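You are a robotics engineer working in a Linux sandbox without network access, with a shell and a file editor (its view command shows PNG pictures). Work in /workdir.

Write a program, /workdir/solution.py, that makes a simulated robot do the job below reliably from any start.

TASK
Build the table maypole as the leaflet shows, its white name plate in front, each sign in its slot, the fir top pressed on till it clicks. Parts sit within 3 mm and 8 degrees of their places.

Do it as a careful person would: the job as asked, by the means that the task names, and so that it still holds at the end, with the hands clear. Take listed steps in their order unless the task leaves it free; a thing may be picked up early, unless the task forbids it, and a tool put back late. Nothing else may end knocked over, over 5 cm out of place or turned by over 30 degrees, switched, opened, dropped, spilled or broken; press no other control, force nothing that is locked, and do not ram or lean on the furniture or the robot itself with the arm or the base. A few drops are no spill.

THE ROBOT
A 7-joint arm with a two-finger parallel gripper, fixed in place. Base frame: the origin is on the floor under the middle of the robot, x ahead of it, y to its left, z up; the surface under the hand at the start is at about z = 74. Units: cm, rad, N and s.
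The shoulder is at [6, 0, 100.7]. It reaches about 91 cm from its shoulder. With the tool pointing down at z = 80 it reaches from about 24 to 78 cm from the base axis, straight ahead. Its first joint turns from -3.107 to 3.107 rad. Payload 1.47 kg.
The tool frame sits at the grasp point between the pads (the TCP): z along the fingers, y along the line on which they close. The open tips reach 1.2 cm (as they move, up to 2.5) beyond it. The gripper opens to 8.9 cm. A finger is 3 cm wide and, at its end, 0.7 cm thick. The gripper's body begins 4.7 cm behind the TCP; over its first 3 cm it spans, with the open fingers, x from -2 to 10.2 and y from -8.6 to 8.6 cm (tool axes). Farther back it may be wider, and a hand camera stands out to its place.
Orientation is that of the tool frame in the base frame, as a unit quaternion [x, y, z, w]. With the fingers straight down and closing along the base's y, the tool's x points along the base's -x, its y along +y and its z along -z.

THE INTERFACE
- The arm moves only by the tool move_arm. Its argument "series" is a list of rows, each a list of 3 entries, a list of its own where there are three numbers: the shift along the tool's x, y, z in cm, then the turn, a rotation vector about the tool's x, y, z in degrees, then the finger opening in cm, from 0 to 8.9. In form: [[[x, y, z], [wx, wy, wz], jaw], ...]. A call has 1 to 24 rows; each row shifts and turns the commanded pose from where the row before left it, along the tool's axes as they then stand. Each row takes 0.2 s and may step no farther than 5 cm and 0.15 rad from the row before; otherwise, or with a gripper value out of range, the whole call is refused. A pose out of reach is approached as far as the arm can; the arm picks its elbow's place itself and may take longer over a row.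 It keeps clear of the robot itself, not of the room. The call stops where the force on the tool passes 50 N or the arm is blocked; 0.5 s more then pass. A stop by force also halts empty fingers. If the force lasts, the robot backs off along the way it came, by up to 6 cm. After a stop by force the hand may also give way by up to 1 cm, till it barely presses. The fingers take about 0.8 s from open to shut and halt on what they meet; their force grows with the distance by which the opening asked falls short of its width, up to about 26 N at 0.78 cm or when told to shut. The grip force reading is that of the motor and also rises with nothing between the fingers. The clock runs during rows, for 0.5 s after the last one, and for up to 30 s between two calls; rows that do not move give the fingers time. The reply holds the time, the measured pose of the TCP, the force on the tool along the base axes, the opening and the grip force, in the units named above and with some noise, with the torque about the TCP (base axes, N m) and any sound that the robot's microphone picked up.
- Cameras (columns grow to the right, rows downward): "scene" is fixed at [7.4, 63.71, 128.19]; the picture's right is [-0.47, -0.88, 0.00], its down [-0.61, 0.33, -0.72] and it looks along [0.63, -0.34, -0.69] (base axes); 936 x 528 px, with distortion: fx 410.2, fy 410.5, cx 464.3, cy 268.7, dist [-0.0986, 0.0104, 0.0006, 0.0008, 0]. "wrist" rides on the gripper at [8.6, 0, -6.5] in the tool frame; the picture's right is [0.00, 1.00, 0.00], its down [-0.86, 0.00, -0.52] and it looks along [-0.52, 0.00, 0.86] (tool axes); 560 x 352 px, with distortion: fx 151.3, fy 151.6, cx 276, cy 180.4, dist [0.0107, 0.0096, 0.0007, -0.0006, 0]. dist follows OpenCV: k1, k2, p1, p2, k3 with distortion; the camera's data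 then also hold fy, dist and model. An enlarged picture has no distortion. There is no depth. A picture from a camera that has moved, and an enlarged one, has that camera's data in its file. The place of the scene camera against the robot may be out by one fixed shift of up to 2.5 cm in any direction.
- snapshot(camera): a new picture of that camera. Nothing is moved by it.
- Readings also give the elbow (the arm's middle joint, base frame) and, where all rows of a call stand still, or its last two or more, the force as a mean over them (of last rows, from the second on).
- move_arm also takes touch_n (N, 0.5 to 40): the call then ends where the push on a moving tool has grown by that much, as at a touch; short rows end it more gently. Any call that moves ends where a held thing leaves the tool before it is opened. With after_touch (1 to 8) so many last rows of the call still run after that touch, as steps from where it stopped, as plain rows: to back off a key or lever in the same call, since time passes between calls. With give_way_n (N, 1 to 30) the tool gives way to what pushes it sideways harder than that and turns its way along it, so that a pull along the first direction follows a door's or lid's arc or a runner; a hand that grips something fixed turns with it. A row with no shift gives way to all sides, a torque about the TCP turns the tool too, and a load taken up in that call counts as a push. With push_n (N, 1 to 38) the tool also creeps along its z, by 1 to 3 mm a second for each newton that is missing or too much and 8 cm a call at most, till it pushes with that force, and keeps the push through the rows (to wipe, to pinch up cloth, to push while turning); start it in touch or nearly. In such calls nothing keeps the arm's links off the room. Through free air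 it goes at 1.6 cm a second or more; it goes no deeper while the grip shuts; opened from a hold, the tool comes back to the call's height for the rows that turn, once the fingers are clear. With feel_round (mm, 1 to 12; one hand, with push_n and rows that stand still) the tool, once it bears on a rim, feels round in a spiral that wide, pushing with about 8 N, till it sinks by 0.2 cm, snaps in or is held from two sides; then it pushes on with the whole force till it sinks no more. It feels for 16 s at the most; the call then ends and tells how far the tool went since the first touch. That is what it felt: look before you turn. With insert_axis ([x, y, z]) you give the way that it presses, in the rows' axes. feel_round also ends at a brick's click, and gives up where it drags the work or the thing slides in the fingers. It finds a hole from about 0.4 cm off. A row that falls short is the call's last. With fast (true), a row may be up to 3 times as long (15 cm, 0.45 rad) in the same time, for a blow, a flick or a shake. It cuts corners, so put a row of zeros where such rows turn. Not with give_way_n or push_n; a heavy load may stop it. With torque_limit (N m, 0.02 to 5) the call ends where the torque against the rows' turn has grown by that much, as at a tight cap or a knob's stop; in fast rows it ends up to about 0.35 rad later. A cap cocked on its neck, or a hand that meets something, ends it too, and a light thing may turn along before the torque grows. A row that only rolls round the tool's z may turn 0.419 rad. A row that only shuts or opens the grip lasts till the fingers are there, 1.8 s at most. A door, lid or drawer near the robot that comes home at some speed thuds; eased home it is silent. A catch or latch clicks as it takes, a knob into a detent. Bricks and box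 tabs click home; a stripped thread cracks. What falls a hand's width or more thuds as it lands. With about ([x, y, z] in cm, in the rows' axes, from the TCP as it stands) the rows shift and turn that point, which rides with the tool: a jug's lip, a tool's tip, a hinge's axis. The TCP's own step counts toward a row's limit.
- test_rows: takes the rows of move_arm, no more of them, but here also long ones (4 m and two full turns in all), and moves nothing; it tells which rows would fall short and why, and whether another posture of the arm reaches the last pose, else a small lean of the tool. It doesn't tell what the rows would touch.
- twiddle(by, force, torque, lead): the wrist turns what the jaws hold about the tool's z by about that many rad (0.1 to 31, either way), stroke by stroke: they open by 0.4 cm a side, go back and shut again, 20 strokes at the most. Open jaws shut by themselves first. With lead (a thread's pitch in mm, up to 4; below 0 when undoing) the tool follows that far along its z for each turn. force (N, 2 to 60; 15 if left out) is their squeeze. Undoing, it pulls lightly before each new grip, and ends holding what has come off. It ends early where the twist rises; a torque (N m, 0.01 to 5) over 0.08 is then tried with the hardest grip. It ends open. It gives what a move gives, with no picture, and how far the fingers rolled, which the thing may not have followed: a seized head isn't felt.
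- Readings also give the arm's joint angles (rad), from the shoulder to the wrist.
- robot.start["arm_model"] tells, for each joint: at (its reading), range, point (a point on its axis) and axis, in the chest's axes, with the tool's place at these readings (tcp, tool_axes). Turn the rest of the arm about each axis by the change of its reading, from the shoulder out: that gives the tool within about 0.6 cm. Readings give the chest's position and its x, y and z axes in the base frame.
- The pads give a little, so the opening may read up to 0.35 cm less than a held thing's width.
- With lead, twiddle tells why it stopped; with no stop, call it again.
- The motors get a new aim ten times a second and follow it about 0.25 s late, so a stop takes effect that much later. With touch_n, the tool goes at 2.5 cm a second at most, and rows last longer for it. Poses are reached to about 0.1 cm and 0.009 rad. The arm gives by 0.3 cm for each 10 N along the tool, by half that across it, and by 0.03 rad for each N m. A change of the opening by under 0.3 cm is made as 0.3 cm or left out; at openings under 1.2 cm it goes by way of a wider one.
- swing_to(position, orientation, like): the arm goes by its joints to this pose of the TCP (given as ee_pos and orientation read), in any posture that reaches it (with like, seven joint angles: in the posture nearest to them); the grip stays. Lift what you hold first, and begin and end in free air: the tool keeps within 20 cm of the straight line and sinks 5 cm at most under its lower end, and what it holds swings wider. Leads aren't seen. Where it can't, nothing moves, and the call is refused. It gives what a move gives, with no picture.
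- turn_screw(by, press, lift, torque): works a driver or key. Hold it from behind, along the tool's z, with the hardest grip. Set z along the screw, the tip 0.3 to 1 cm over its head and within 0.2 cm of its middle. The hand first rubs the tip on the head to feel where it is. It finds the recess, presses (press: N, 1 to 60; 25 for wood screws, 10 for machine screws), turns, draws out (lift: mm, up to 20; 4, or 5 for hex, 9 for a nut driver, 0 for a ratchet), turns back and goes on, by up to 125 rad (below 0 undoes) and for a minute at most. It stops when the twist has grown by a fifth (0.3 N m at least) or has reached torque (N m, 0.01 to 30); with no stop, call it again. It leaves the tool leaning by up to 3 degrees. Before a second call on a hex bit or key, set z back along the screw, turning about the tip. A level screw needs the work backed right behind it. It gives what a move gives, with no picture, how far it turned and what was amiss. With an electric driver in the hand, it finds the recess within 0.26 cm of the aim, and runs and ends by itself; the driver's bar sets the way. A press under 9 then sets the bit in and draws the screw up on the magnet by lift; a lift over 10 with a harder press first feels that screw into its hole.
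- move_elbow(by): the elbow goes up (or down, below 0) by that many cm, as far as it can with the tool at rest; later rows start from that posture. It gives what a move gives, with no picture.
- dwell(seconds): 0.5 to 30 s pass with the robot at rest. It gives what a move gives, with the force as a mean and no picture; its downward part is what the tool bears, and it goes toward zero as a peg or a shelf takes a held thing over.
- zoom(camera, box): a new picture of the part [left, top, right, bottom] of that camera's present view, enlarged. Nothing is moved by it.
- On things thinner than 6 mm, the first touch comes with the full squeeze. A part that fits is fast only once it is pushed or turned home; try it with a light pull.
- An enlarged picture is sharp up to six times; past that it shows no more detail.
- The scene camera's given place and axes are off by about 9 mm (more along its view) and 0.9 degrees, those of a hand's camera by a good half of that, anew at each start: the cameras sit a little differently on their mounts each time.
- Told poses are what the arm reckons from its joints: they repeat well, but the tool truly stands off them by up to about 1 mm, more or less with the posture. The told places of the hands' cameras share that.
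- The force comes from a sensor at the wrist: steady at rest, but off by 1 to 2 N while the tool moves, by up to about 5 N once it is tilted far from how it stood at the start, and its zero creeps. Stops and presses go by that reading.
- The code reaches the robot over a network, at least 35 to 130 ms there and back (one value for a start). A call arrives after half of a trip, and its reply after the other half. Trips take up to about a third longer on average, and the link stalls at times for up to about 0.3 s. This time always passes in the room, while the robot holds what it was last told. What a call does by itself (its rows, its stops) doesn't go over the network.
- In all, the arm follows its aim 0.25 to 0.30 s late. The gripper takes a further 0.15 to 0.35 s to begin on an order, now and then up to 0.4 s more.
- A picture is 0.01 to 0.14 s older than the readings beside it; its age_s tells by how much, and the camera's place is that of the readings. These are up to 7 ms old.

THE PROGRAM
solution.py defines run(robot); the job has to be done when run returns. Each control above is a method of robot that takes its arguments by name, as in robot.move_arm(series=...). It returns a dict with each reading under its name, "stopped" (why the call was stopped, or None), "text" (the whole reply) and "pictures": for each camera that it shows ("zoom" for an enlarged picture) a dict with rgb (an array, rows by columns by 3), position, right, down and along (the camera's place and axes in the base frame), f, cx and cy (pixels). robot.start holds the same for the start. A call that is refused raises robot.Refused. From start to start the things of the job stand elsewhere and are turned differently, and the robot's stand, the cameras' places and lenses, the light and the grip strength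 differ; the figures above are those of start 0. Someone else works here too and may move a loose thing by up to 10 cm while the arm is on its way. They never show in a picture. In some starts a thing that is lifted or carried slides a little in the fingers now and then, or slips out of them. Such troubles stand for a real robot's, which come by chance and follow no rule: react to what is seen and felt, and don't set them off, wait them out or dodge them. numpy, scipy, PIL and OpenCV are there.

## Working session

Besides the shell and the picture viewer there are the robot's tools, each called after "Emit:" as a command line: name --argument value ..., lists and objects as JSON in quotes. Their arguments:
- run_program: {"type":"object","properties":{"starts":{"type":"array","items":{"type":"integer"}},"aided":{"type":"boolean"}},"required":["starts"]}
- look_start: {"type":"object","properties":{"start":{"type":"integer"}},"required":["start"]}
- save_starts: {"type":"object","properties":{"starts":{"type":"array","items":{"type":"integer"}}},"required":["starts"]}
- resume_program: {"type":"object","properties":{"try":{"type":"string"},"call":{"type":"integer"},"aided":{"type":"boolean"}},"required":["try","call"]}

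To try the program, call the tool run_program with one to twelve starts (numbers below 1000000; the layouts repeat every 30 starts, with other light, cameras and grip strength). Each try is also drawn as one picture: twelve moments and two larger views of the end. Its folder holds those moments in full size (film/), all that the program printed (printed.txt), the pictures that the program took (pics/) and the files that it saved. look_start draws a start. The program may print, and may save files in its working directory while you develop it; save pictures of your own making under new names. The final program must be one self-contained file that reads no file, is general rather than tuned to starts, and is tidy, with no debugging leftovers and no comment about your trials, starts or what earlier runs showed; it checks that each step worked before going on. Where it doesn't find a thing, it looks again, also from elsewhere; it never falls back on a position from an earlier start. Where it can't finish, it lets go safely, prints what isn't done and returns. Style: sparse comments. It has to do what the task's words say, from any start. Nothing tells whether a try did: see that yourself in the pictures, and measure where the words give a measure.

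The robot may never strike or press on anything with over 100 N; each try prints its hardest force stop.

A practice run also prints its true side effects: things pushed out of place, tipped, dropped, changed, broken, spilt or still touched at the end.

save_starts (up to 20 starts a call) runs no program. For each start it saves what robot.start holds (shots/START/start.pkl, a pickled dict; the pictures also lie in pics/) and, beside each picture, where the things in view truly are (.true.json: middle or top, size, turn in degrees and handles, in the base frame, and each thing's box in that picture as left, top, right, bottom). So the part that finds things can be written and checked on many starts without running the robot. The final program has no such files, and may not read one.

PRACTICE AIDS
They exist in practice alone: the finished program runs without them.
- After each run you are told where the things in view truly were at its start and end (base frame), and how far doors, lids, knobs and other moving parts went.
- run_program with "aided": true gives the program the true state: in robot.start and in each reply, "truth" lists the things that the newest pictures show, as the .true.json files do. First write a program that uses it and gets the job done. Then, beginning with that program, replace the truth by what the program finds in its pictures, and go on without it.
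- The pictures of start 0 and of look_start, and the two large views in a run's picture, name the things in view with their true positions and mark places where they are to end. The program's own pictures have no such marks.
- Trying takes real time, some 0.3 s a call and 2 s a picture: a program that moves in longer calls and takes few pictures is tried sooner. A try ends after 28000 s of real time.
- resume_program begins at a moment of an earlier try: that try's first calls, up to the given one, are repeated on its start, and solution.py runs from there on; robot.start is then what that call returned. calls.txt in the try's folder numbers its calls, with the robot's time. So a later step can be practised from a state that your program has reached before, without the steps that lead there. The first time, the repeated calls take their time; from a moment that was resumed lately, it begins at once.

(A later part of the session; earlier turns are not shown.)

```bash
cd /workdir && cat src/c_vision.py src/d_find.py
```

```text
# ---------------------------------------------------------------- seeing

FINE = (0.3, 0.2, 0.12, 0.07, 0.05)


def colour_maps(image):
    """How well each pixel suits each colour; the image is scaled so that the table is (1, 1, 1)."""
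    r, g, b = cv2.split(image)
    total = r + g + b + 0.03
    x, y, light = (r - g) / total, (g - b) / total, total / 3
    strength, hue = np.hypot(x, y), np.degrees(np.arctan2(y, x))

    def within(v, a, b, c, d):
        return np.minimum(ramp(v, a, b), ramp(v, d, c))
    red = within(hue, -35, -20, 10, 18) * ramp(strength, 0.14, 0.26)
    pale = ramp(strength, 0.125, 0.085)
    white = pale * np.maximum(ramp(light, 1.05, 1.3), 0.8 * ramp(x + y, 0.02, 0.045) * ramp(light, 0.35, 0.55))
    return np.array([
        np.full_like(r, 0.6),
        within(hue, 85, 105, 165, 180) * ramp(strength, 0.035, 0.085),
        red,
        within(hue, 2, 12, 29, 37) * within(strength, 0.06, 0.11, 0.38, 0.5) * ramp(light, 1.3, 1.0),
        within(hue, 27, 36, 60, 72) * within(strength, 0.065, 0.105, 0.3, 0.38),
        within(hue, 44, 52, 80, 92) * ramp(strength, 0.18, 0.28),
        within(hue, -170, -150, -95, -75) * ramp(strength, 0.05, 0.11),
        white,
        ramp(light, 0.55, 0.33) * ramp(strength, 0.22, 0.13),
        np.minimum(red + white, 1),
        ramp(strength, 0.075, 0.04) * ramp(light, 0.25, 0.4)], np.float32)


class Sight:
    """What a camera would take in that sits at mount on the hand, with the hand at that pose and holding load."""

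    def __init__(self, picture, hand, mount, jaw, load=None):
        self.hand, self.mount, self.jaw, self.load = hand, mount, jaw, load
        self.f, self.centre = picture['f'], np.array([picture['cx'], picture['cy']])
        self.size = np.array(picture['rgb'].shape[1::-1])

    @property
    def camera(self):
        return self.hand @ self.mount

    def project(self, points):
        p = apply(inv(self.camera), points)
        return self.centre + self.f * p[..., :2] / np.maximum(p[..., 2:], 0.01)

    def inside(self, pixels, margin=2):
        return np.all((pixels > margin) & (pixels < self.size - 1 - margin), axis=-1)

    def scale(self, point):
        """Pixels to the cm at that point."""
        return self.f / max(apply(inv(self.camera), point)[2], 1.0)


class View(Sight):
    """An undistorted picture."""

    def __init__(self, picture, hand, mount, table_colour, jaw):
        super().__init__(picture, hand, mount, jaw)
        self.image = cv2.GaussianBlur(picture['rgb'].astype(np.float32) / np.float32(table_colour), (0, 0), 0.7)
        self.colours = colour_maps(self.image)
        level = np.sqrt(cv2.blur(self.image.mean(2), (9, 9)) + 0.1)[..., None]
        self.gx = cv2.Scharr(self.image, cv2.CV_32F, 1, 0) / (32 * level)
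        self.gy = cv2.Scharr(self.image, cv2.CV_32F, 0, 1) / (32 * level)
        self.spread = {}

    def maps(self, slack):
        """Colour maps, then edge maps for eight directions, widened by about slack pixels."""
        slack = int(np.round(1.5 ** np.round(np.log(max(slack, 1)) / np.log(1.5))))
        if slack not in self.spread:
            xx, yy, xy = dot(self.gx, self.gx), dot(self.gy, self.gy), dot(self.gx, self.gy)
            strength = np.sqrt(np.hypot(xx - yy, 2 * xy))
            angle = np.arctan2(2 * xy, xx - yy)
            disc = cv2.getStructuringElement(cv2.MORPH_ELLIPSE, (slack // 2 * 2 + 1,) * 2)
            edges = [cv2.dilate(np.float32(ramp(strength, 0.015, 0.11) * ramp(np.cos(angle - k * np.pi / 4), 0.3, 0.9)),
                                disc) for k in range(8)]
            blurred = [cv2.GaussianBlur(m, (0, 0), 0.5 * slack) for m in list(self.colours) + edges]
            self.spread[slack] = np.uint8(255 * np.array(blurred))
        return self.spread[slack]


def sample(image, pixels):
    pixels = np.float32(pixels)
    return cv2.remap(image, pixels[..., 0], pixels[..., 1], cv2.INTER_CUBIC, borderMode=cv2.BORDER_REPLICATE)


def in_sight(shape, T, view, points, others):
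    """Which of the shape's points lie in the picture, hidden by nothing."""
    eye, world = view.camera[:3, 3], apply(T, points)
    seen = np.flatnonzero(view.inside(view.project(world)))
    target = apply(T, shape.middle)
    blockers = [(shape, T, -0.012)] + [(s, P, 0.06) for s, P in others]
    blockers += [(FINGER, view.hand @ P, 0.05) for P in finger_poses(view.jaw)]
    if view.load:
        blockers.append((view.load[0], view.hand @ view.load[1], 0.15))
    for other, P, grow in blockers:
        middle = apply(P, other.middle) - eye
        along = np.clip(middle @ (target - eye) / np.sum((target - eye) ** 2), 0, 1)
        if len(seen) and np.linalg.norm(middle - along * (target - eye)) < other.radius + shape.radius:
            back = inv(P)
            seen = seen[~other.hides(apply(back, eye), apply(back, world[seen]), grow)]
    return seen


def outline(shape, T, view, others=()):
    """The visible edge points, and in the picture their places and outward normals."""
    e = shape.edges
    eye = apply(inv(T), view.camera[:3, 3])
    rays = unit(eye - e[:, :3])
    c1, c2 = dot(rays, e[:, 6:9]), dot(rays, e[:, 9:12])
    brink = (c1 > 0) != (c2 > 0)
    index = np.flatnonzero(brink | (e[:, 17] > 0) & (np.minimum(c1, c2) > 0.12))
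    index = index[in_sight(shape, T, view, e[index, :3], others)]
    e, rays, brink = e[index], rays[index], brink[index]
    n1, n2, inward = e[:, 6:9], e[:, 9:12], e[:, 12:15]
    across = unit(np.cross(rays, e[:, 3:6]))
    across *= np.where(dot(across, inward) > 0, -1, 1)[:, None]
    # a rounded edge shows a little inside the sharp one
    bulge = np.where(brink[:, None], across, -inward)
    points = e[:, :3] + e[:, 18:] * (bulge - (n1 + n2) / (1 + dot(n1, n2))[:, None])
    pixels = view.project(apply(T, points))
    tangent = unit(view.project(apply(T, points + 0.01 * e[:, 3:6])) - pixels)
    normal = np.c_[-tangent[:, 1], tangent[:, 0]]
    normal *= np.sign(dot(normal, view.project(apply(T, points + 0.01 * across)) - pixels))[:, None]
    crease = ~brink & (dot(n1, n2) < 0.99)
    return points, pixels, normal, e[:, 15].astype(int), e[:, 16] * np.where(crease, 0.3, 1.0), index


def surface(shape, T, view, others=(), most=400):
    eye = apply(inv(T), view.camera[:3, 3])
    index = np.flatnonzero((dot(unit(eye - shape.points), shape.normals) > 0.2) & (shape.colours != ANY))[:most]
    seen = index[in_sight(shape, T, view, shape.points[index], others)]
    return shape.points[seen], shape.colours[seen], len(seen) / max(len(index), 1)


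def match(shape, T, view, reach, others=()):
    """Looks up to reach cm to both sides of each edge point for that edge in the picture."""
    points, pixels, normal, colour, weight, index = outline(shape, T, view, others)
    if not len(points):
        return points, pixels, normal, weight, weight, index
    span = max(2.0, reach * view.scale(apply(T, shape.middle)))
    t = np.arange(-np.ceil(span) - 1, np.ceil(span) + 1.1, 0.5)
    line = pixels[:, None] + t[:, None] * normal[:, None]
    gx, gy = sample(view.gx, line), sample(view.gy, line)
    nx, ny = normal[:, :1, None], normal[:, 1:, None]
    step = np.linalg.norm(gx * nx + gy * ny, axis=2)
    clean = np.maximum(step - 1.2 * np.linalg.norm(gx * ny - gy * nx, axis=2) - 0.008, 0)
    within = np.clip(np.round(line - 2.5 * normal[:, None]), 0, view.size - 1).astype(int)
    merit = clean / (clean + 0.05) * (0.4 + 0.6 * view.colours[colour[:, None], within[..., 1], within[..., 0]])
    merit = merit[:, 2:-2] * ((step[:, 2:-2] >= step[:, 1:-3]) & (step[:, 2:-2] > step[:, 3:-1]))
    k = np.argmax(merit * np.exp(-(t[2:-2] / span) ** 2), axis=1)
    rows = np.arange(len(k))
    before, peak, after = step[rows, k], step[rows, k + 2], step[rows, k + 4]
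    offset = t[k + 2] + np.clip(0.5 * (after - before) / np.maximum(2 * peak - before - after, 1e-6), -0.5, 0.5)
    return points, pixels + offset[:, None] * normal, normal, weight * merit[rows, k], weight, index


def refine(shape, T, views, spread, others=(), reaches=FINE, prior=None, frame=None):
    """Fits the shape's edges to the views.

    spread tells how far the pose may be from prior along and about the axes of frame,
    by default the base's axes at the shape's origin.
    """
    prior = T if prior is None else prior
    frame = pose(prior[:3, 3]) if frame is None else frame
    change = inv(frame) @ T @ inv(prior) @ frame
    x = np.r_[change[:3, 3], rotvec(change[:3, :3])]
    stiffness = np.diag(1 / np.square(np.maximum(spread, 1e-5)))
    for reach in reaches:
        matches = [(view, match(shape, T, view, reach, others)) for view in views]
        for _ in range(4):
            H, g = stiffness.copy(), -stiffness @ x
            for view, (points, found, normal, weight, _, _) in matches:
                camera, world = view.camera, apply(T, points)
                p = apply(inv(camera), world)
                pull = np.c_[normal, -dot(normal, p[:, :2]) / p[:, 2]] * view.f / p[:, 2:] @ camera[:3, :3].T
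                J = np.hstack([pull @ frame[:3, :3], np.cross(world - apply(frame, x[:3]), pull) @ frame[:3, :3]])
                error = dot(found - view.project(world), normal)
                width = max(0.7, 0.4 * reach * view.scale(apply(T, shape.middle)))
                w = 6 * weight / (1 + (error / width) ** 2) ** 2
                H += J.T @ (J * w[:, None])
                g += J.T @ (w * error)
            x += np.linalg.solve(H, g)
            T = frame @ pose(x[:3], rot(x[3:])) @ inv(frame) @ prior
    return T


def agreement(shape, T, views, others=()):
    """From 0 to 1: how well the edges and the colours in the views bear out the pose."""
    hit = length = good = count = 0.0
    for view in views:
        points, found, normal, weight, full, _ = match(shape, T, view, 0.08, others)
        error = dot(found - view.project(apply(T, points)), normal)
        width = max(1.2, 0.04 * view.scale(apply(T, shape.middle)))
        hit += np.sum(np.minimum(3 * weight, full) * np.exp(-(error / width) ** 2))
        length += full.sum()
        points, colours, _ = surface(shape, T, view, others)
        u, v = np.round(view.project(apply(T, points))).astype(int).T
        good += view.colours[colours, v, u].sum()
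        count += len(points)
    return np.sqrt(hit / (length + 0.5) * good / (count + 5))


def scores(shape, T, offsets, views, slack, others=(), most=50):
    """A quick measure of fit for the pose T shifted by each of the offsets."""
    total, share = np.zeros((2, len(offsets))), 0.3
    for view in views:
        skin, colours, seen = surface(shape, T, view, others, most)
        if seen < 0.15:
            continue
        points, _, normal, _, weight, _ = outline(shape, T, view, others)
        if not len(points):
            continue
        k = np.searchsorted(np.cumsum(weight), (np.arange(most) + 0.5) / most * weight.sum())
        ways = len(view.colours) + np.round(np.arctan2(normal[k, 1], normal[k, 0]) * 8 / np.pi).astype(int) % 8
        maps = view.maps(slack * view.scale(apply(T, shape.middle)))
        pixels = view.project(apply(T, np.vstack([skin, points[k]])) + offsets[:, None])
        pixels = np.clip(pixels + 0.5, 0, view.size - 1).astype(int)
        values = maps[np.r_[colours, ways], pixels[..., 1], pixels[..., 0]]
        total += seen * np.array([values[:, :len(skin)].mean(1), values[:, len(skin):].mean(1)]) / 255
        share += seen
    return np.sqrt(total[0] * total[1]) / share


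def search(shape, poses, offsets, views, slack, others=()):
    """Each of the poses at its best offset, the best first."""
    found = []
    for T in poses:
        values = scores(shape, T, offsets, views, slack, others)
        found.append((values.max(), pose(offsets[values.argmax()]) @ T))
    return sorted(found, key=lambda item: -item[0])


# ---------------------------------------------------------------- finding

def colour_spots(kind, views, known, centre, reach):
    """Places on the table with a patch of the kind's colour that no known thing accounts for."""
    axis = np.arange(-reach, reach, 0.5)
    ground = (centre + grid(axis, axis, [0])).reshape(len(axis), len(axis), 3)
    heights = (1.2, 3.0, 4.8) if kind in POLES else (1.0, 2.5)
    votes, count = np.zeros((2, len(axis), len(axis), len(heights)))
    for view in views:
        shown = view.colours[kind.colour].copy()
        for shape, T in list(known) + [(FINGER, view.hand @ P) for P in finger_poses(view.jaw)]:
            for solid in shape.solids:
                alike = solid.colour == kind.colour or solid.colour == STRIPED and kind.colour in (RED, WHITE)
                if alike or shape is LEAFLET.shape:
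                    points = apply(T, shape.cloud if shape is LEAFLET.shape else solid.corners)
                    points = points[apply(inv(view.camera), points)[:, 2] > 2]
                    if len(points):
                        hull = cv2.convexHull(np.int32(view.project(points)))
                        cv2.polylines(cv2.fillConvexPoly(shown, hull, 0), [hull], True, 0, 5)
        for k, height in enumerate(heights):
            pixels = view.project(ground + height * UP)
            votes[..., k] += sample(shown, pixels) * view.inside(pixels)
            count[..., k] += view.inside(pixels)
    votes /= count + 0.3
    sigma = 0.6 * min(kind.shape.radius, 7)
    blobs = (cv2.GaussianBlur(votes, (0, 0), sigma) - 0.9 * cv2.GaussianBlur(votes, (0, 0), 4 * sigma)).max(2)
    peaks = (blobs == cv2.dilate(blobs, np.ones((9, 9)))) & (blobs > 0.004)
    spots = ground[peaks][np.argsort(-blobs[peaks])]
    around = np.vstack([circle(kind.shape.radius + extra, 0) for extra in (2, 5, 8)])
    return [spot for spot in spots[:40] if bareness(spot + around, views) > 0.25]


def best_views(views, point, most=3):
    """The sharpest views of the point, each from another place."""
    chosen = []
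    for view in sorted(views, key=lambda view: -view.f / np.linalg.norm(view.camera[:3, 3] - point)):
        if view.inside(view.project(point), 8) and all(apart(view.camera, other.camera)[0] > 1 for other in chosen):
            chosen.append(view)
    return chosen[:most]


def overlap(shape, T, others):
    """The share of the shape's surface that lies within the others."""
    points = apply(T, shape.points[:300] - 0.15 * shape.normals[:300])
    inside = np.zeros(len(points), bool)
    for other, P in others:
        if np.linalg.norm(apply(P, other.middle) - apply(T, shape.middle)) < other.radius + shape.radius:
            inside |= other.distance(apply(inv(P), points)) < 0
    return inside.mean()


def bareness(points, views):
    """How much of the plain table top the views show at the points."""
    values = [np.zeros(1)]
    for view in views:
        pixels = view.project(points)
        u, v = pixels[view.inside(pixels)].astype(int).T
        values.append(view.colours[BARE, v, u])
    return np.concatenate(values).mean()


def fit_resting(kind, T, views, others, tilt=0.01, rise=0.15, reaches=(0.6, 0.45, 0.3, 0.2, 0.12, 0.07)):
    frame, spread = pose(apply(T, kind.shape.middle)), [1, 1, rise, tilt, tilt, 0.5]
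    if kind.round and lean(T) > 1:
        frame, spread[3] = frame @ turn(z=heading(T[:3, 2])), 0.5 if kind.colour == RED else tilt
    return refine(kind.shape, T, views, spread, others, reaches, frame=frame)


def likeness(kind, T, views, others):
    """The agreement, with due weight on the dowel that tells the tip from a section."""
    score = agreement(kind.shape, T, views, others)
    if kind in POLES:
        dowel = agreement(DOWEL, T @ shift(z=10.6 if kind is TIP else 8.9), views, others)
        return (score + dowel) / 2 if kind is TIP else score - max(dowel - 0.35, 0) * 0.6
    return score


def fit_closely(kind, T, views, others):
    """The pose near T that close views bear out best, with its likeness."""
    shape, axis = kind.shape, np.arange(-1, 1.1, 0.25)
    centre = pose(apply(T, shape.middle))
    if kind in POLES:
        poses = [T @ turn(z=a) for a in all_round(16)]
    else:
        poses = [centre @ turn(z=a) @ inv(centre) @ T for a in np.linspace(-0.28, 0.28, int(shape.radius) // 2 * 2 + 3)]
    rough = search(shape, poses, grid(axis, axis, axis), views, 0.25, others)[:4]
    fits = [fit_resting(kind, T, views, others, 0.1, 0.5)]
    fits += [fit_resting(kind, P, views, others, 0.1, 0.5, FINE) for _, P in rough]
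    return max(((likeness(kind, P, views, others), P) for P in fits), key=lambda item: item[0])


def sightings(kind, views, known, spots, guesses=(), reach=None):
    """Poses of such a thing near the spots or the guesses, with their agreement, the likeliest first."""
    shape, rough = kind.shape, []
    reach = reach or max(2.5, 0.75 * shape.radius if kind.colour in (BROWN, WOOD, GREEN) else 0)
    axis = np.arange(-reach, reach + 0.1, 0.5)
    offsets = grid(axis, axis, (0, 1.3, 2.3) if kind.holds else (0,))
    for spot in spots:
        fits = search(shape, [pose(spot) @ T for T in kind.rests], offsets, best_views(views, spot + 2 * UP), 0.5)[:6]
        fits = [(score, T) for score, T in fits if overlap(shape, T, known) < 0.3]
        rough += [(score - 0.07 * k, T) for k, (score, T) in enumerate(fits)]
    rough = [T for _, T in sorted(rough, key=lambda item: -item[0])]
    found = []
    for T in rough[:16] + [T for T in guesses if overlap(shape, T, known) < 0.3]:
        near = best_views(views, apply(T, shape.middle))
        T = fit_resting(kind, T, near, known)
        if overlap(shape, T, known) < 0.3:
            around = apply(T, shape.middle) + circle(0.6 * shape.radius + 3, -1)
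            found.append((likeness(kind, T, near, known) * min(0.75 + 0.6 * bareness(around, near), 1), T))
    return sorted(found, key=lambda item: -item[0])


def stocked(holder, signs, views):
    """From 0.6 to 1: how far the views show the signs in the slots of a holder at that pose."""
    near = best_views(views, holder[:3, 3])
    fits = [search(sign, [holder @ slot for slot in HOLDER_SLOTS], np.zeros((1, 3)), near, 0.5)[0][0] for sign in signs]
    return np.clip(0.5 + np.mean(fits or 1), 0.6, 1)


def find_leaflet(views, foot):
    poses = [foot @ shift(y=25) @ turn(z=a) for a in np.arange(-0.6, 0.61, 0.04)]
    offsets = grid(np.arange(-35, 36), np.arange(-14, 25), [0]) @ foot[:3, :3].T
    rough = search(LEAFLET.shape, poses, offsets, views, 1.0)[:4]
    fits = [fit_resting(LEAFLET, T, views, (), reaches=(1.5, 1.0, 0.6, 0.4)) for _, T in rough]
    return max(((agreement(LEAFLET.shape, T, views), T) for T in fits), key=lambda item: item[0])


class Eyes:
    """The wrist camera."""

    def __init__(self, robot, arm):
        self.robot, self.arm = robot, arm
        self.lens = robot.snapshot(camera='wrist')['pictures']['wrist']
        self.told = inv(arm.hand) @ self.camera(self.lens)
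        self.mount = self.told
        self.table_colour = None

    @staticmethod
    def camera(picture):
        axes = np.array([picture['right'], picture['down'], picture['along']]).T
        return pose(picture['position'], Rotation.from_matrix(axes).as_matrix())

    def covers(self, point):
        p = apply(inv(self.arm.hand @ self.mount), point)
        return abs(p[0]) < 1.5 * p[2] and -0.9 * p[2] < p[1] < 0.6 * p[2]

    def shoot(self, point, radius):
        """A view of all within radius of the point."""
        lens, p = self.lens, apply(inv(self.arm.hand @ self.mount), point)
        size = np.array(lens['rgb'].shape[1::-1])
        depth = max(p[2], 1.0)
        half = size * np.clip(lens['f'] * radius * np.linalg.norm(p) / depth ** 2 / size[1], 1 / 12, 1 / 2)
        centre = np.clip((lens['cx'], lens['cy']) + lens['f'] * p[:2] / depth, half, size - half)
        picture = self.robot.zoom(camera='wrist', box=np.r_[centre - half, centre + half].tolist())['pictures']['zoom']
        if self.table_colour is None:
            self.table_colour = self.commonest_colour(picture['rgb'])
        return View(picture, self.camera(picture) @ inv(self.told), self.mount, self.table_colour, self.arm.width)

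    @staticmethod
    def commonest_colour(rgb):
        h, w = rgb.shape[:2]
        pixels = np.float32(rgb[h // 5:h // 2:2, w // 4:3 * w // 4:2]).reshape(-1, 3) + 1
        logs = np.log(pixels)
        tones = np.c_[np.diff(logs) / 0.03, logs.mean(1) / 0.25]
        return np.median(pixels[max(cKDTree(tones).query_ball_point(tones[::20], 1), key=len)], axis=0)

    def calibrate(self, views, foot):
        """Finds the camera's true place on the hand from views of the foot; gives the foot's pose."""
        shape, start, axis = FOOT.shape, self.told, np.arange(-2.4, 2.5, 0.2)
        matches = []
        for view in views:
            T = search(shape, [foot], grid(axis, axis, (-1, 0, 1)), [view], 0.3)[0][1]
            matches.append(match(shape, fit_resting(FOOT, T, [view], (), rise=1), view, 0.08))

        def placed(x):
            return pose(x[6:9]) @ foot @ turn(z=x[9])

        def errors(x):
            self.mount = pose(x[:3]) @ start @ turn(*x[3:6])
            parts = [x[:3] / 0.5, x[3:6] / 0.01]
            for view, (points, found, normal, weight, _, _) in zip(views, matches):
                view.mount = self.mount
                parts.append(np.sqrt(6 * weight) * dot(found - view.project(apply(placed(x), points)), normal))
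            return np.concatenate(parts)
        x = np.zeros(10)
        for reach in (0.25, 0.12, 0.08, 0.08):
            x = least_squares(errors, x, loss='soft_l1', f_scale=0.5).x
            errors(x)
            matches = [match(shape, placed(x), view, reach) for view in views]
        note('calib', x[:3], np.degrees(x[3:6]), placed(x)[:3, 3], np.median(abs(errors(x))))  #DEV
        return placed(x)
```

```bash
cd /workdir && cat src/e_motion.py src/f_plan.py
```

```text
# ---------------------------------------------------------------- moving

def hand_boxes(jaw):
    """Boxes round the hand, as middles and half sizes. All but the fingers have a margin."""
    y, z = jaw / 2, tip_reach(jaw)
    finger = [(-1.1, 1.1, y, y + 0.85, z - 1, z), (-1.5, 1.5, y, y + 0.95, z - 2, z - 0.4),
              (-1.5, 1.5, y, y + 1.25, z - 2, z - 0.6), (-1.65, 1.65, y, y + 1.6, z - 6, z - 1.2),
              (-1.9, 1.9, y, y + 4.4, -9, z - 4.6)]
    body = [(-2.6, 2.6, -6, 6, -9, -4.5), (-4.6, 4.6, -6, 6, -17, -7.2), (6.2, 10.8, -2.2, 2.2, -9.5, -4.1),
            (3, 9, -1.5, 1.5, -14, -8), (-7.4, -3, -3.5, 3.5, -14, -8.2)]
    boxes = np.array(finger + [(a, b, -d, -c, e, f) for a, b, c, d, e, f in finger] + body).reshape(-1, 3, 2)
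    return boxes.mean(2), (boxes[..., 1] - boxes[..., 0]) / 2


class Room:
    """Tells how clear of the things and the table the arm is, with that opening and that load."""

    def __init__(self, chain, table, things, jaw=OPEN, load=((0, 0, 0),)):
        self.chain, self.table, self.jaw, self.load = chain, table, jaw, load
        self.cloud = np.vstack([apply(T, shape.cloud) for shape, T in things] + [np.zeros((1, 3))])
        self.tree, self.tall = cKDTree(self.cloud), self.cloud[:, 2] > table + 6.5

    def hand_height(self, H, jaw):
        middles, halves = hand_boxes(jaw)
        return np.min(apply(H, middles)[:, 2] - halves @ np.abs(H[2, :3])) - self.table

    def hand_gap(self, H, jaw, rise=0.0, berth=0.0):
        """The hand's least gap at H and up to rise above it."""
        middles, halves = hand_boxes(jaw)
        low, high = (middles - halves).min(0) - 4, (middles + halves).max(0) + 4
        p, way = apply(inv(H), self.cloud), rise * H[2, :3]
        near = np.all((p > np.minimum(low, low + way)) & (p < np.maximum(high, high + way)), axis=1)
        p, spare, gap = p[near], berth * self.tall[near], 4.0
        for z in np.arange(0, rise + 0.2, 0.4):
            gaps = (np.abs(p[:, None] - z * H[2, :3] - middles) - halves).max(2).min(1) - spare
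            gap = gaps.min(initial=gap)
            if gap < 0:
                break
            p, spare = p[gaps < gap + rise - z], spare[gaps < gap + rise - z]
        return gap

    def height(self, H):
        return min(self.hand_height(H, self.jaw), apply(H, self.load)[:, 2].min() - self.table)

    def link_gap(self, H, joints):
        line = np.vstack([spaced(joints[3], joints[4], 3), spaced(joints[4], joints[6], 3), joints[[4, 6]],
                          apply(H, [(0, 0, -19), (0, 0, -25)])])
        return min(self.tree.query(line, distance_upper_bound=11.0)[0].min(), line[:, 2].min() - self.table) - 7.0

    def gap(self, q):
        H, joints, _ = self.chain.forward(q)
        load_gap = self.tree.query(apply(H, self.load), distance_upper_bound=4.0)[0].min()
        stand_gap = self.chain.range(H[:3, 3]) - 22
        return min(self.hand_gap(H, self.jaw), self.link_gap(H, joints), self.height(H), load_gap, stand_gap)

    def route(self, start, goal, clear=2.5, cruise=9.5):
        """Joint positions between which straight moves lead from start to goal."""
        chain, rng = self.chain, np.random.default_rng(1)
        ends, nodes = np.array([start, goal]), [start, goal]
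        for q, rise, inward in itertools.product((start, goal, (start + goal) / 2), (4, 9, 15, 24), (0, 8, 18)):
            H = chain.forward(q)[0]
            nodes.append(chain.solve(pose(rise * UP - inward * unit((H[:3, 3] - chain.shoulder) * (1, 1, 0))) @ H, q))
        for t in rng.random(30):
            q = start + t * (goal - start) + rng.normal(size=7) * (0.3, 0.3, 0, 0.3, 0.2, 0.2, 0.5)
            nodes.append(q if chain.allows(q) else None)
        nodes = np.array([q for q in nodes if q is not None])
        slack = np.array([self.gap(start), self.gap(goal)]) - 0.25
        hands = np.array([chain.forward(q)[0] for q in ends])
        heights = np.array([self.height(H) for H in hands]) - 1.5

        def free(q):
            H = chain.forward(q)[0]
            floor = min(cruise, np.min(heights + 0.6 * np.linalg.norm(hands[:, :2, 3] - H[:2, 3], axis=1)))
            margin = min(clear, np.min(slack + 0.15 * np.linalg.norm((ends - q) * LEVERS, axis=1)))
            return self.height(H) > floor and self.gap(q) > margin
        nodes = nodes[[free(q) for q in nodes]]
        lengths = np.linalg.norm((nodes[:, None] - nodes) * LEVERS, axis=2) + 4
        proven = set()
        while True:
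            before = dijkstra(lengths, indices=1, return_predecessors=True)[1]
            if before[0] < 0:
                raise NoWay('no clear way for the arm')
            path = [0]
            while path[-1] != 1:
                path.append(before[path[-1]])
            for a, b in sorted(set(zip(path, path[1:])) - proven):
                steps = rng.permutation(spaced(nodes[a] * LEVERS, nodes[b] * LEVERS, 1.5)) / LEVERS
                if not all(free(q) for q in steps):
                    lengths[a, b] = lengths[b, a] = 0
                    break
                proven.add((a, b))
            else:
                return nodes[path]


class Arm:
    """The robot's controls and its newest readings."""

    def __init__(self, robot):
        self.robot, self.chain = robot, Chain(robot.start)
        self.clicked = False
        self.read(robot.start)
        self.aim, self.jaw = self.hand, OPEN

    def read(self, reply):
        self.hand = pose(reply['ee_pos'], Rotation.from_quat(reply['orientation']).as_matrix())
        self.joints = np.array(reply['joint angles'])
        self.width = reply['grip_width']
        self.force = np.array(reply.get('mean force', reply['force']))
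        self.clicked |= any(sound in str(reply.get('heard')) for sound in ('snap', 'click'))
        self.reply = reply

    def call(self, control, **arguments):
        try:
            self.read(control(**arguments))
        except self.robot.Refused as refusal:
            self.aim = self.hand
            raise NoWay(str(refusal))

    def posture(self):
        return self.chain.solve(self.aim, self.joints, strict=False)

    def follow(self, poses, slack=1.5, **options):
        """Goes through the poses; tells whether it got to the end."""
        for k in range(0, len(poses), 24):
            rows = []
            for T in poses[k:k + 24]:
                step = inv(self.aim) @ T
                rows.append([step[:3, 3].tolist(), np.degrees(rotvec(step[:3, :3])).tolist(), float(self.jaw)])
                self.aim = T
            self.call(self.robot.move_arm, series=rows, **options)
            if self.reply['stopped'] or apart(self.hand, self.aim)[0] > slack:
                self.aim = self.hand
                return False
        return True

    def line(self, T, step=3.0, **options):
        distance, angle = apart(self.aim, T)
        n = int(max(distance / step, angle / 0.13)) + 1
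        return self.follow([blend(self.aim, T, (k + 1) / n) for k in range(n)], **options)

    def set_jaw(self, opening):
        self.jaw = min(opening, OPEN)
        self.follow([self.aim])

    def swing(self, T, q):
        self.call(self.robot.swing_to, position=T[:3, 3].tolist(), like=q.tolist(),
                  orientation=Rotation.from_matrix(T[:3, :3]).as_quat().tolist())
        self.aim = self.hand

    def travel(self, T, room):
        """Goes to T round all that is in the way; gently, if it carries something."""
        start, goal = self.posture(), self.chain.solve(T)
        if goal is None:
            goal = self.chain.solve(T, self.joints)
        if start is None or goal is None:
            raise NoWay('a pose is out of reach')
        path, pace = room.route(start, goal), 0.5 if len(room.load) > 1 else 1
        for a, b in zip(path, path[1:]):
            fine = [self.chain.forward(a + t * (b - a))[0] for t in np.linspace(0, 1, 21)]
            n = int(20 * max(max(d / 4.5, w / 0.135) for d, w in map(apart, fine, fine[1:])) / pace) + 1
            if not self.follow([self.chain.forward(a + (k + 1) / n * (b - a))[0] for k in range(n)]):
                raise Trouble('the arm was stopped on its way')
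            if abs(self.joints[2]) > 0.3 and room.gap(b) > 2.4:
                self.swing(self.aim, b)

    def settle(self, T, point):
        """Goes to T, and then trims the place of that point of the tool's frame."""
        self.line(T, step=1.0, touch_n=6)
        for _ in range(5):
            error = apply(T, point) - apply(self.hand, point)
            if np.linalg.norm(error * (1, 1, 0.4)) < 0.04 or np.linalg.norm(error) > 0.6:
                break
            self.line(pose(0.8 * error) @ self.aim)


# ---------------------------------------------------------------- planning grips

# tool is the tool's pose in the part's frame.
Grip = namedtuple('Grip', 'cost tool hold opening', defaults=(OPEN,))


def finger_low(H, jaw):
    """The height of the fingers' lowest corner."""
    corners = [(x, y, z) for x, z in ((1.5, -0.4), (1.1, 0), (-1.1, 0), (-1.5, -0.4)) for y in (0, 0.75)]
    return min(apply(H @ P, corners)[:, 2].min() for P in finger_poses(jaw))


def grips(kind, T, bearing):
    """All ways to hold a part that lies at T, at that bearing from the robot; the plainest first."""
    found, upright = [], lean(T) < 0.35
    for hold in kind.holds:
        yaws = np.array(hold.yaws)
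        if hold.round:
            yaws = bearing - heading(T[:3, 0]) + yaws if upright else heading(T[2]) + np.array([0, HALF])
        floor = max(kind.shape.bottom(T) + 0.12, T[2, 3] + hold.floor if upright else 0)
        for yaw, tilt in itertools.product(yaws, np.radians(np.arange(-120, 121, 7.5))):
            H = T @ pose(hold.point) @ turn(x=hold.roll) @ hand_pose(0, yaw, tilt)
            if H[2, 2] < -0.4 and abs(H[2, 1]) < 0.6:
                H = H @ shift(np.clip(1.6 * H[2, 0], -0.8, 0.8), 0, hold.depth - tip_reach(hold.width))
                H = shift(z=max(0, floor - finger_low(H, hold.width))) @ H
                found.append(Grip(2 * abs(tilt) + np.arccos(min(-H[2, 2], 1)) + hold.cost, inv(T) @ H, hold))
    return sorted(found, key=lambda grip: grip.cost)


def headroom(shape, T, H):
    """How far the hand has to rise from H to be clear of the part at T."""
    return max(shape.top(T) - finger_low(H, 2) + 3, 6)


def strain(room, H, rise, width, openings, berth=BERTH):
    """How awkward it is to come down to H and work the fingers there, and with which opening; or None."""
    q = room.chain.solve(H) if room.hand_height(H, width) > -0.15 and room.hand_gap(H, width) > 0 else None
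    if q is None or room.chain.solve(shift(z=rise) @ H, q) is None or room.link_gap(H, room.chain.forward(q)[1]) < 0:
        return None
    best, stretch = None, 2 * max(0.9 - q[3], 0) + 4 * max(0.35 - q[5], 0)
    for k, spare in enumerate(openings):
        opening = min(width + spare, OPEN)
        gap = room.hand_gap(H, opening, rise, berth)
        cost = 0.4 * k + 1.5 * max(0.7 - gap, 0) + 0.05 * q[6] ** 2 + 0.1 * q[4] ** 2 + stretch
        if gap > 0.05 and finger_low(H, opening) > room.table and (best is None or cost < best[0]):
            best = cost, opening
        if best and gap > 0.7:
            break
    return best


def picks(room, kind, T, final):
    """The grips that the arm can take on a part at T; a scant one will do if it is not the final one."""
    own, berth = Room(room.chain, room.table, [(kind.shape, T)]), BERTH * (kind.shape.bottom(T) < room.table + 6)
    for grip in grips(kind, T, room.chain.bearing(T[:3, 3])):
        hold = grip.hold
        for short, aside in [(0, 0)] * bool(hold.final) if final else itertools.product((0, 0.4, 0.8), (0, 0.7, -0.7)):
            tool = grip.tool @ shift(aside, 0, -short)
            x, _, z = apply(inv(tool), hold.point)
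            on_pads = abs(x) < 1.45 - abs(aside) / 2 and z < tip_reach(hold.width) - 0.1
            if on_pads and own.hand_gap(T @ tool, hold.width + 0.8) > 0:
                effort = strain(room, T @ tool, headroom(kind.shape, T, T @ tool), hold.width, (2.4, 1.4, 0.8), berth)
                if effort:
                    yield Grip(grip.cost + effort[0] + 2 * abs(aside) + 3 * short, tool, hold, effort[1])
                    break


def seating(room, step, goal, tool, width):
    """The cost of the best of the part's like poses at the goal, its turn, and the opening that lets go; or None."""
    options, folds = [], step.kind.folds
    for k in range(folds):
        T = goal @ turn(z=k * FULL / folds)
        rise = max(step.depth + 4, headroom(step.kind.shape, T, T @ tool))
        effort = strain(room, T @ tool, rise, width, (1.4, 0.4), 0)
        if effort:
            line_of_sight = spaced(T[:3, 3] + step.depth * UP, apply(T @ tool, CAMERA), 0.5)[4:]
            flaws = 0.8 * (k > 0) + 3 * (room.tree.query(line_of_sight)[0].min() < 0.6) if step.kind in SIGNS else 0
            options.append((effort[0] + flaws, turn(z=k * FULL / folds), effort[1]))
    return min(options, key=lambda option: option[0], default=None)


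def direct_grip(room, seat_room, step, T, goal, choices=16):
    """A grip that takes the part from T straight to its seat, or None."""
    options = []
    for grip in picks(room, step.kind, T, final=True):
        seat = seating(seat_room, step, goal, grip.tool, grip.hold.width)
        if seat:
            options.append(grip._replace(cost=grip.cost + seat[0]))
            if len(options) >= choices:
                break
    return min(options, key=lambda grip: grip.cost, default=None)


def layings(kind, T, spots):
    """Poses in which the part, now at T, could be put down; a flat one may be left to tip onto its face."""
    if kind.folds == 2:
        normal = T[:3, 1 if kind in SIGNS else 2]
        tips = sorted((unit(np.cross(face, UP)) * np.arccos(np.clip(face[2], -1, 1)) for face in (normal, -normal)
                       if face[2] > -0.8), key=np.linalg.norm)
        rests = [turn(*share * tip) @ T for share in (1, 0.75, 0.55) for tip in tips]
    else:
        rests = [turn()] + [kind.levelled(T)] * bool(lean(T) > 0.6)
    for rest, spot, k in itertools.product(rests, spots, (0, 1, -1, 2, -2, 3, -3, 4, -4, 5, -5, 6)):
        yield pose(spot) @ kind.grounded(turn(z=k * FULL / 12) @ rest)


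def can_lay(room, kind, T, tool, width):
    fall = max(room.table + 0.05 - finger_low(T @ tool, width + 0.6), 0)
    H = shift(z=fall) @ T @ tool
    return fall < (1 if kind in SIGNS else 0.25) and bool(strain(room, H, headroom(kind.shape, T, H), width, (0.6,)))


def shoves(room, shape, T, others, area):
    """Pairs of poses between which the shut fingers would push the part at T into the open, the best first."""
    cloud, middle, plans = apply(T, shape.cloud), apply(T, shape.middle), []
    own, plan = Room(room.chain, room.table, [(shape, T)]), cKDTree(room.cloud[:, :2])
    for way in circle(1, 0, 16):
        for length in range(1, 10):
            end = pose(length * way + 0.2 * UP) @ T
            if overlap(shape, end, others) > overlap(shape, T, others) + 0.02:
                break
            if length > 1 and area.find_simplex((middle + (length + 2) * way)[:2]) >= 0:
                space = np.minimum(plan.query((cloud + length * way)[:, :2])[0], 4)
                plans.append((space.min() + space.mean() - 0.2 * length, way, length))
    for _, way, length in sorted(plans, key=lambda item: -item[0]):
        for low, tilt, side in itertools.product(np.arange(shape.bottom(T) + 0.15, shape.top(T) - 0.25, 0.4),
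                                                 (0, 0.4, -0.4, 0.8), heading(way) + np.array(all_round(4))):
            met = cloud[(cloud[:, 2] > low) & (np.abs((cloud - middle) @ np.cross(UP, way)) < 1.7)]
            behind = middle + (((met - middle) @ way).min(initial=0) - 2) * way
            H = hand_pose(behind, side, tilt) @ shift(z=-tip_reach(0))
            H = shift(z=low - finger_low(H, 0)) @ H
            path = [pose(s * way) @ H for s in np.linspace(0, length + 1, length + 1)]
            if len(met) and own.hand_gap(H, 0) > 0 and all(room.hand_gap(P, 0, berth=BERTH) > 0.05 for P in path):
                if all(strain(room, P, 7, 0, (0,)) for P in (H, path[-1])):
                    yield H, path[-1]


def viewpoints(room, hand, kind, T, others, beside=None):
    """Poses of the hand from which the camera sees the thing well, and from another side than beside."""
    shape, options = kind.shape, []
    target, distance = apply(T, shape.middle), max(18.0, 2.5 * shape.radius)
    points = apply(T, shape.points[:30] + 0.1 * shape.normals[:30])
    near = [(s, inv(P)) for s, P in others if np.linalg.norm(apply(P, s.middle) - target) < s.radius + distance]
    for slant, around in itertools.product((0.42, 0.75), all_round(12)):
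        way = apply(turn(z=around) @ turn(y=slant), UP)
        alike = 0 if beside is None else way @ unit(beside - target)
        if alike > 0.95:
            continue
        eye = target + distance * way
        hidden = np.any([s.hides(apply(B, eye), apply(B, points)) for s, B in near], axis=0).mean()
        endwise = 0 if kind.round else abs(way @ T[:3, 0])
        flaws = 6 * hidden + slant + 3 * endwise + 10 * max(alike - 0.7, 0)
        bearing = room.chain.bearing(eye)
        for side, pitch, back in itertools.product((azimuth(hand), bearing, bearing + 1.3, bearing - 1.3),
                                                   (0.05, 0.33), (0, 5, 11)):
            outward = way @ (np.cos(side), np.sin(side), 0)
            H = hand_pose(eye + back * way, side, pitch - np.arctan2(outward, way[2])) @ pose(-CAMERA)
            far, angle = apart(hand, H)
            options.append((flaws + far / 40 + 0.7 * angle + back / 8 + 0.2 * abs(wrap(side - bearing)), H))
    for _, H in sorted(options, key=lambda option: option[0]):
        q = room.chain.solve(H) if room.height(H) > 7 and room.hand_gap(H, room.jaw) > 3 else None
        if q is not None and room.gap(q) > 3:
            yield H
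```

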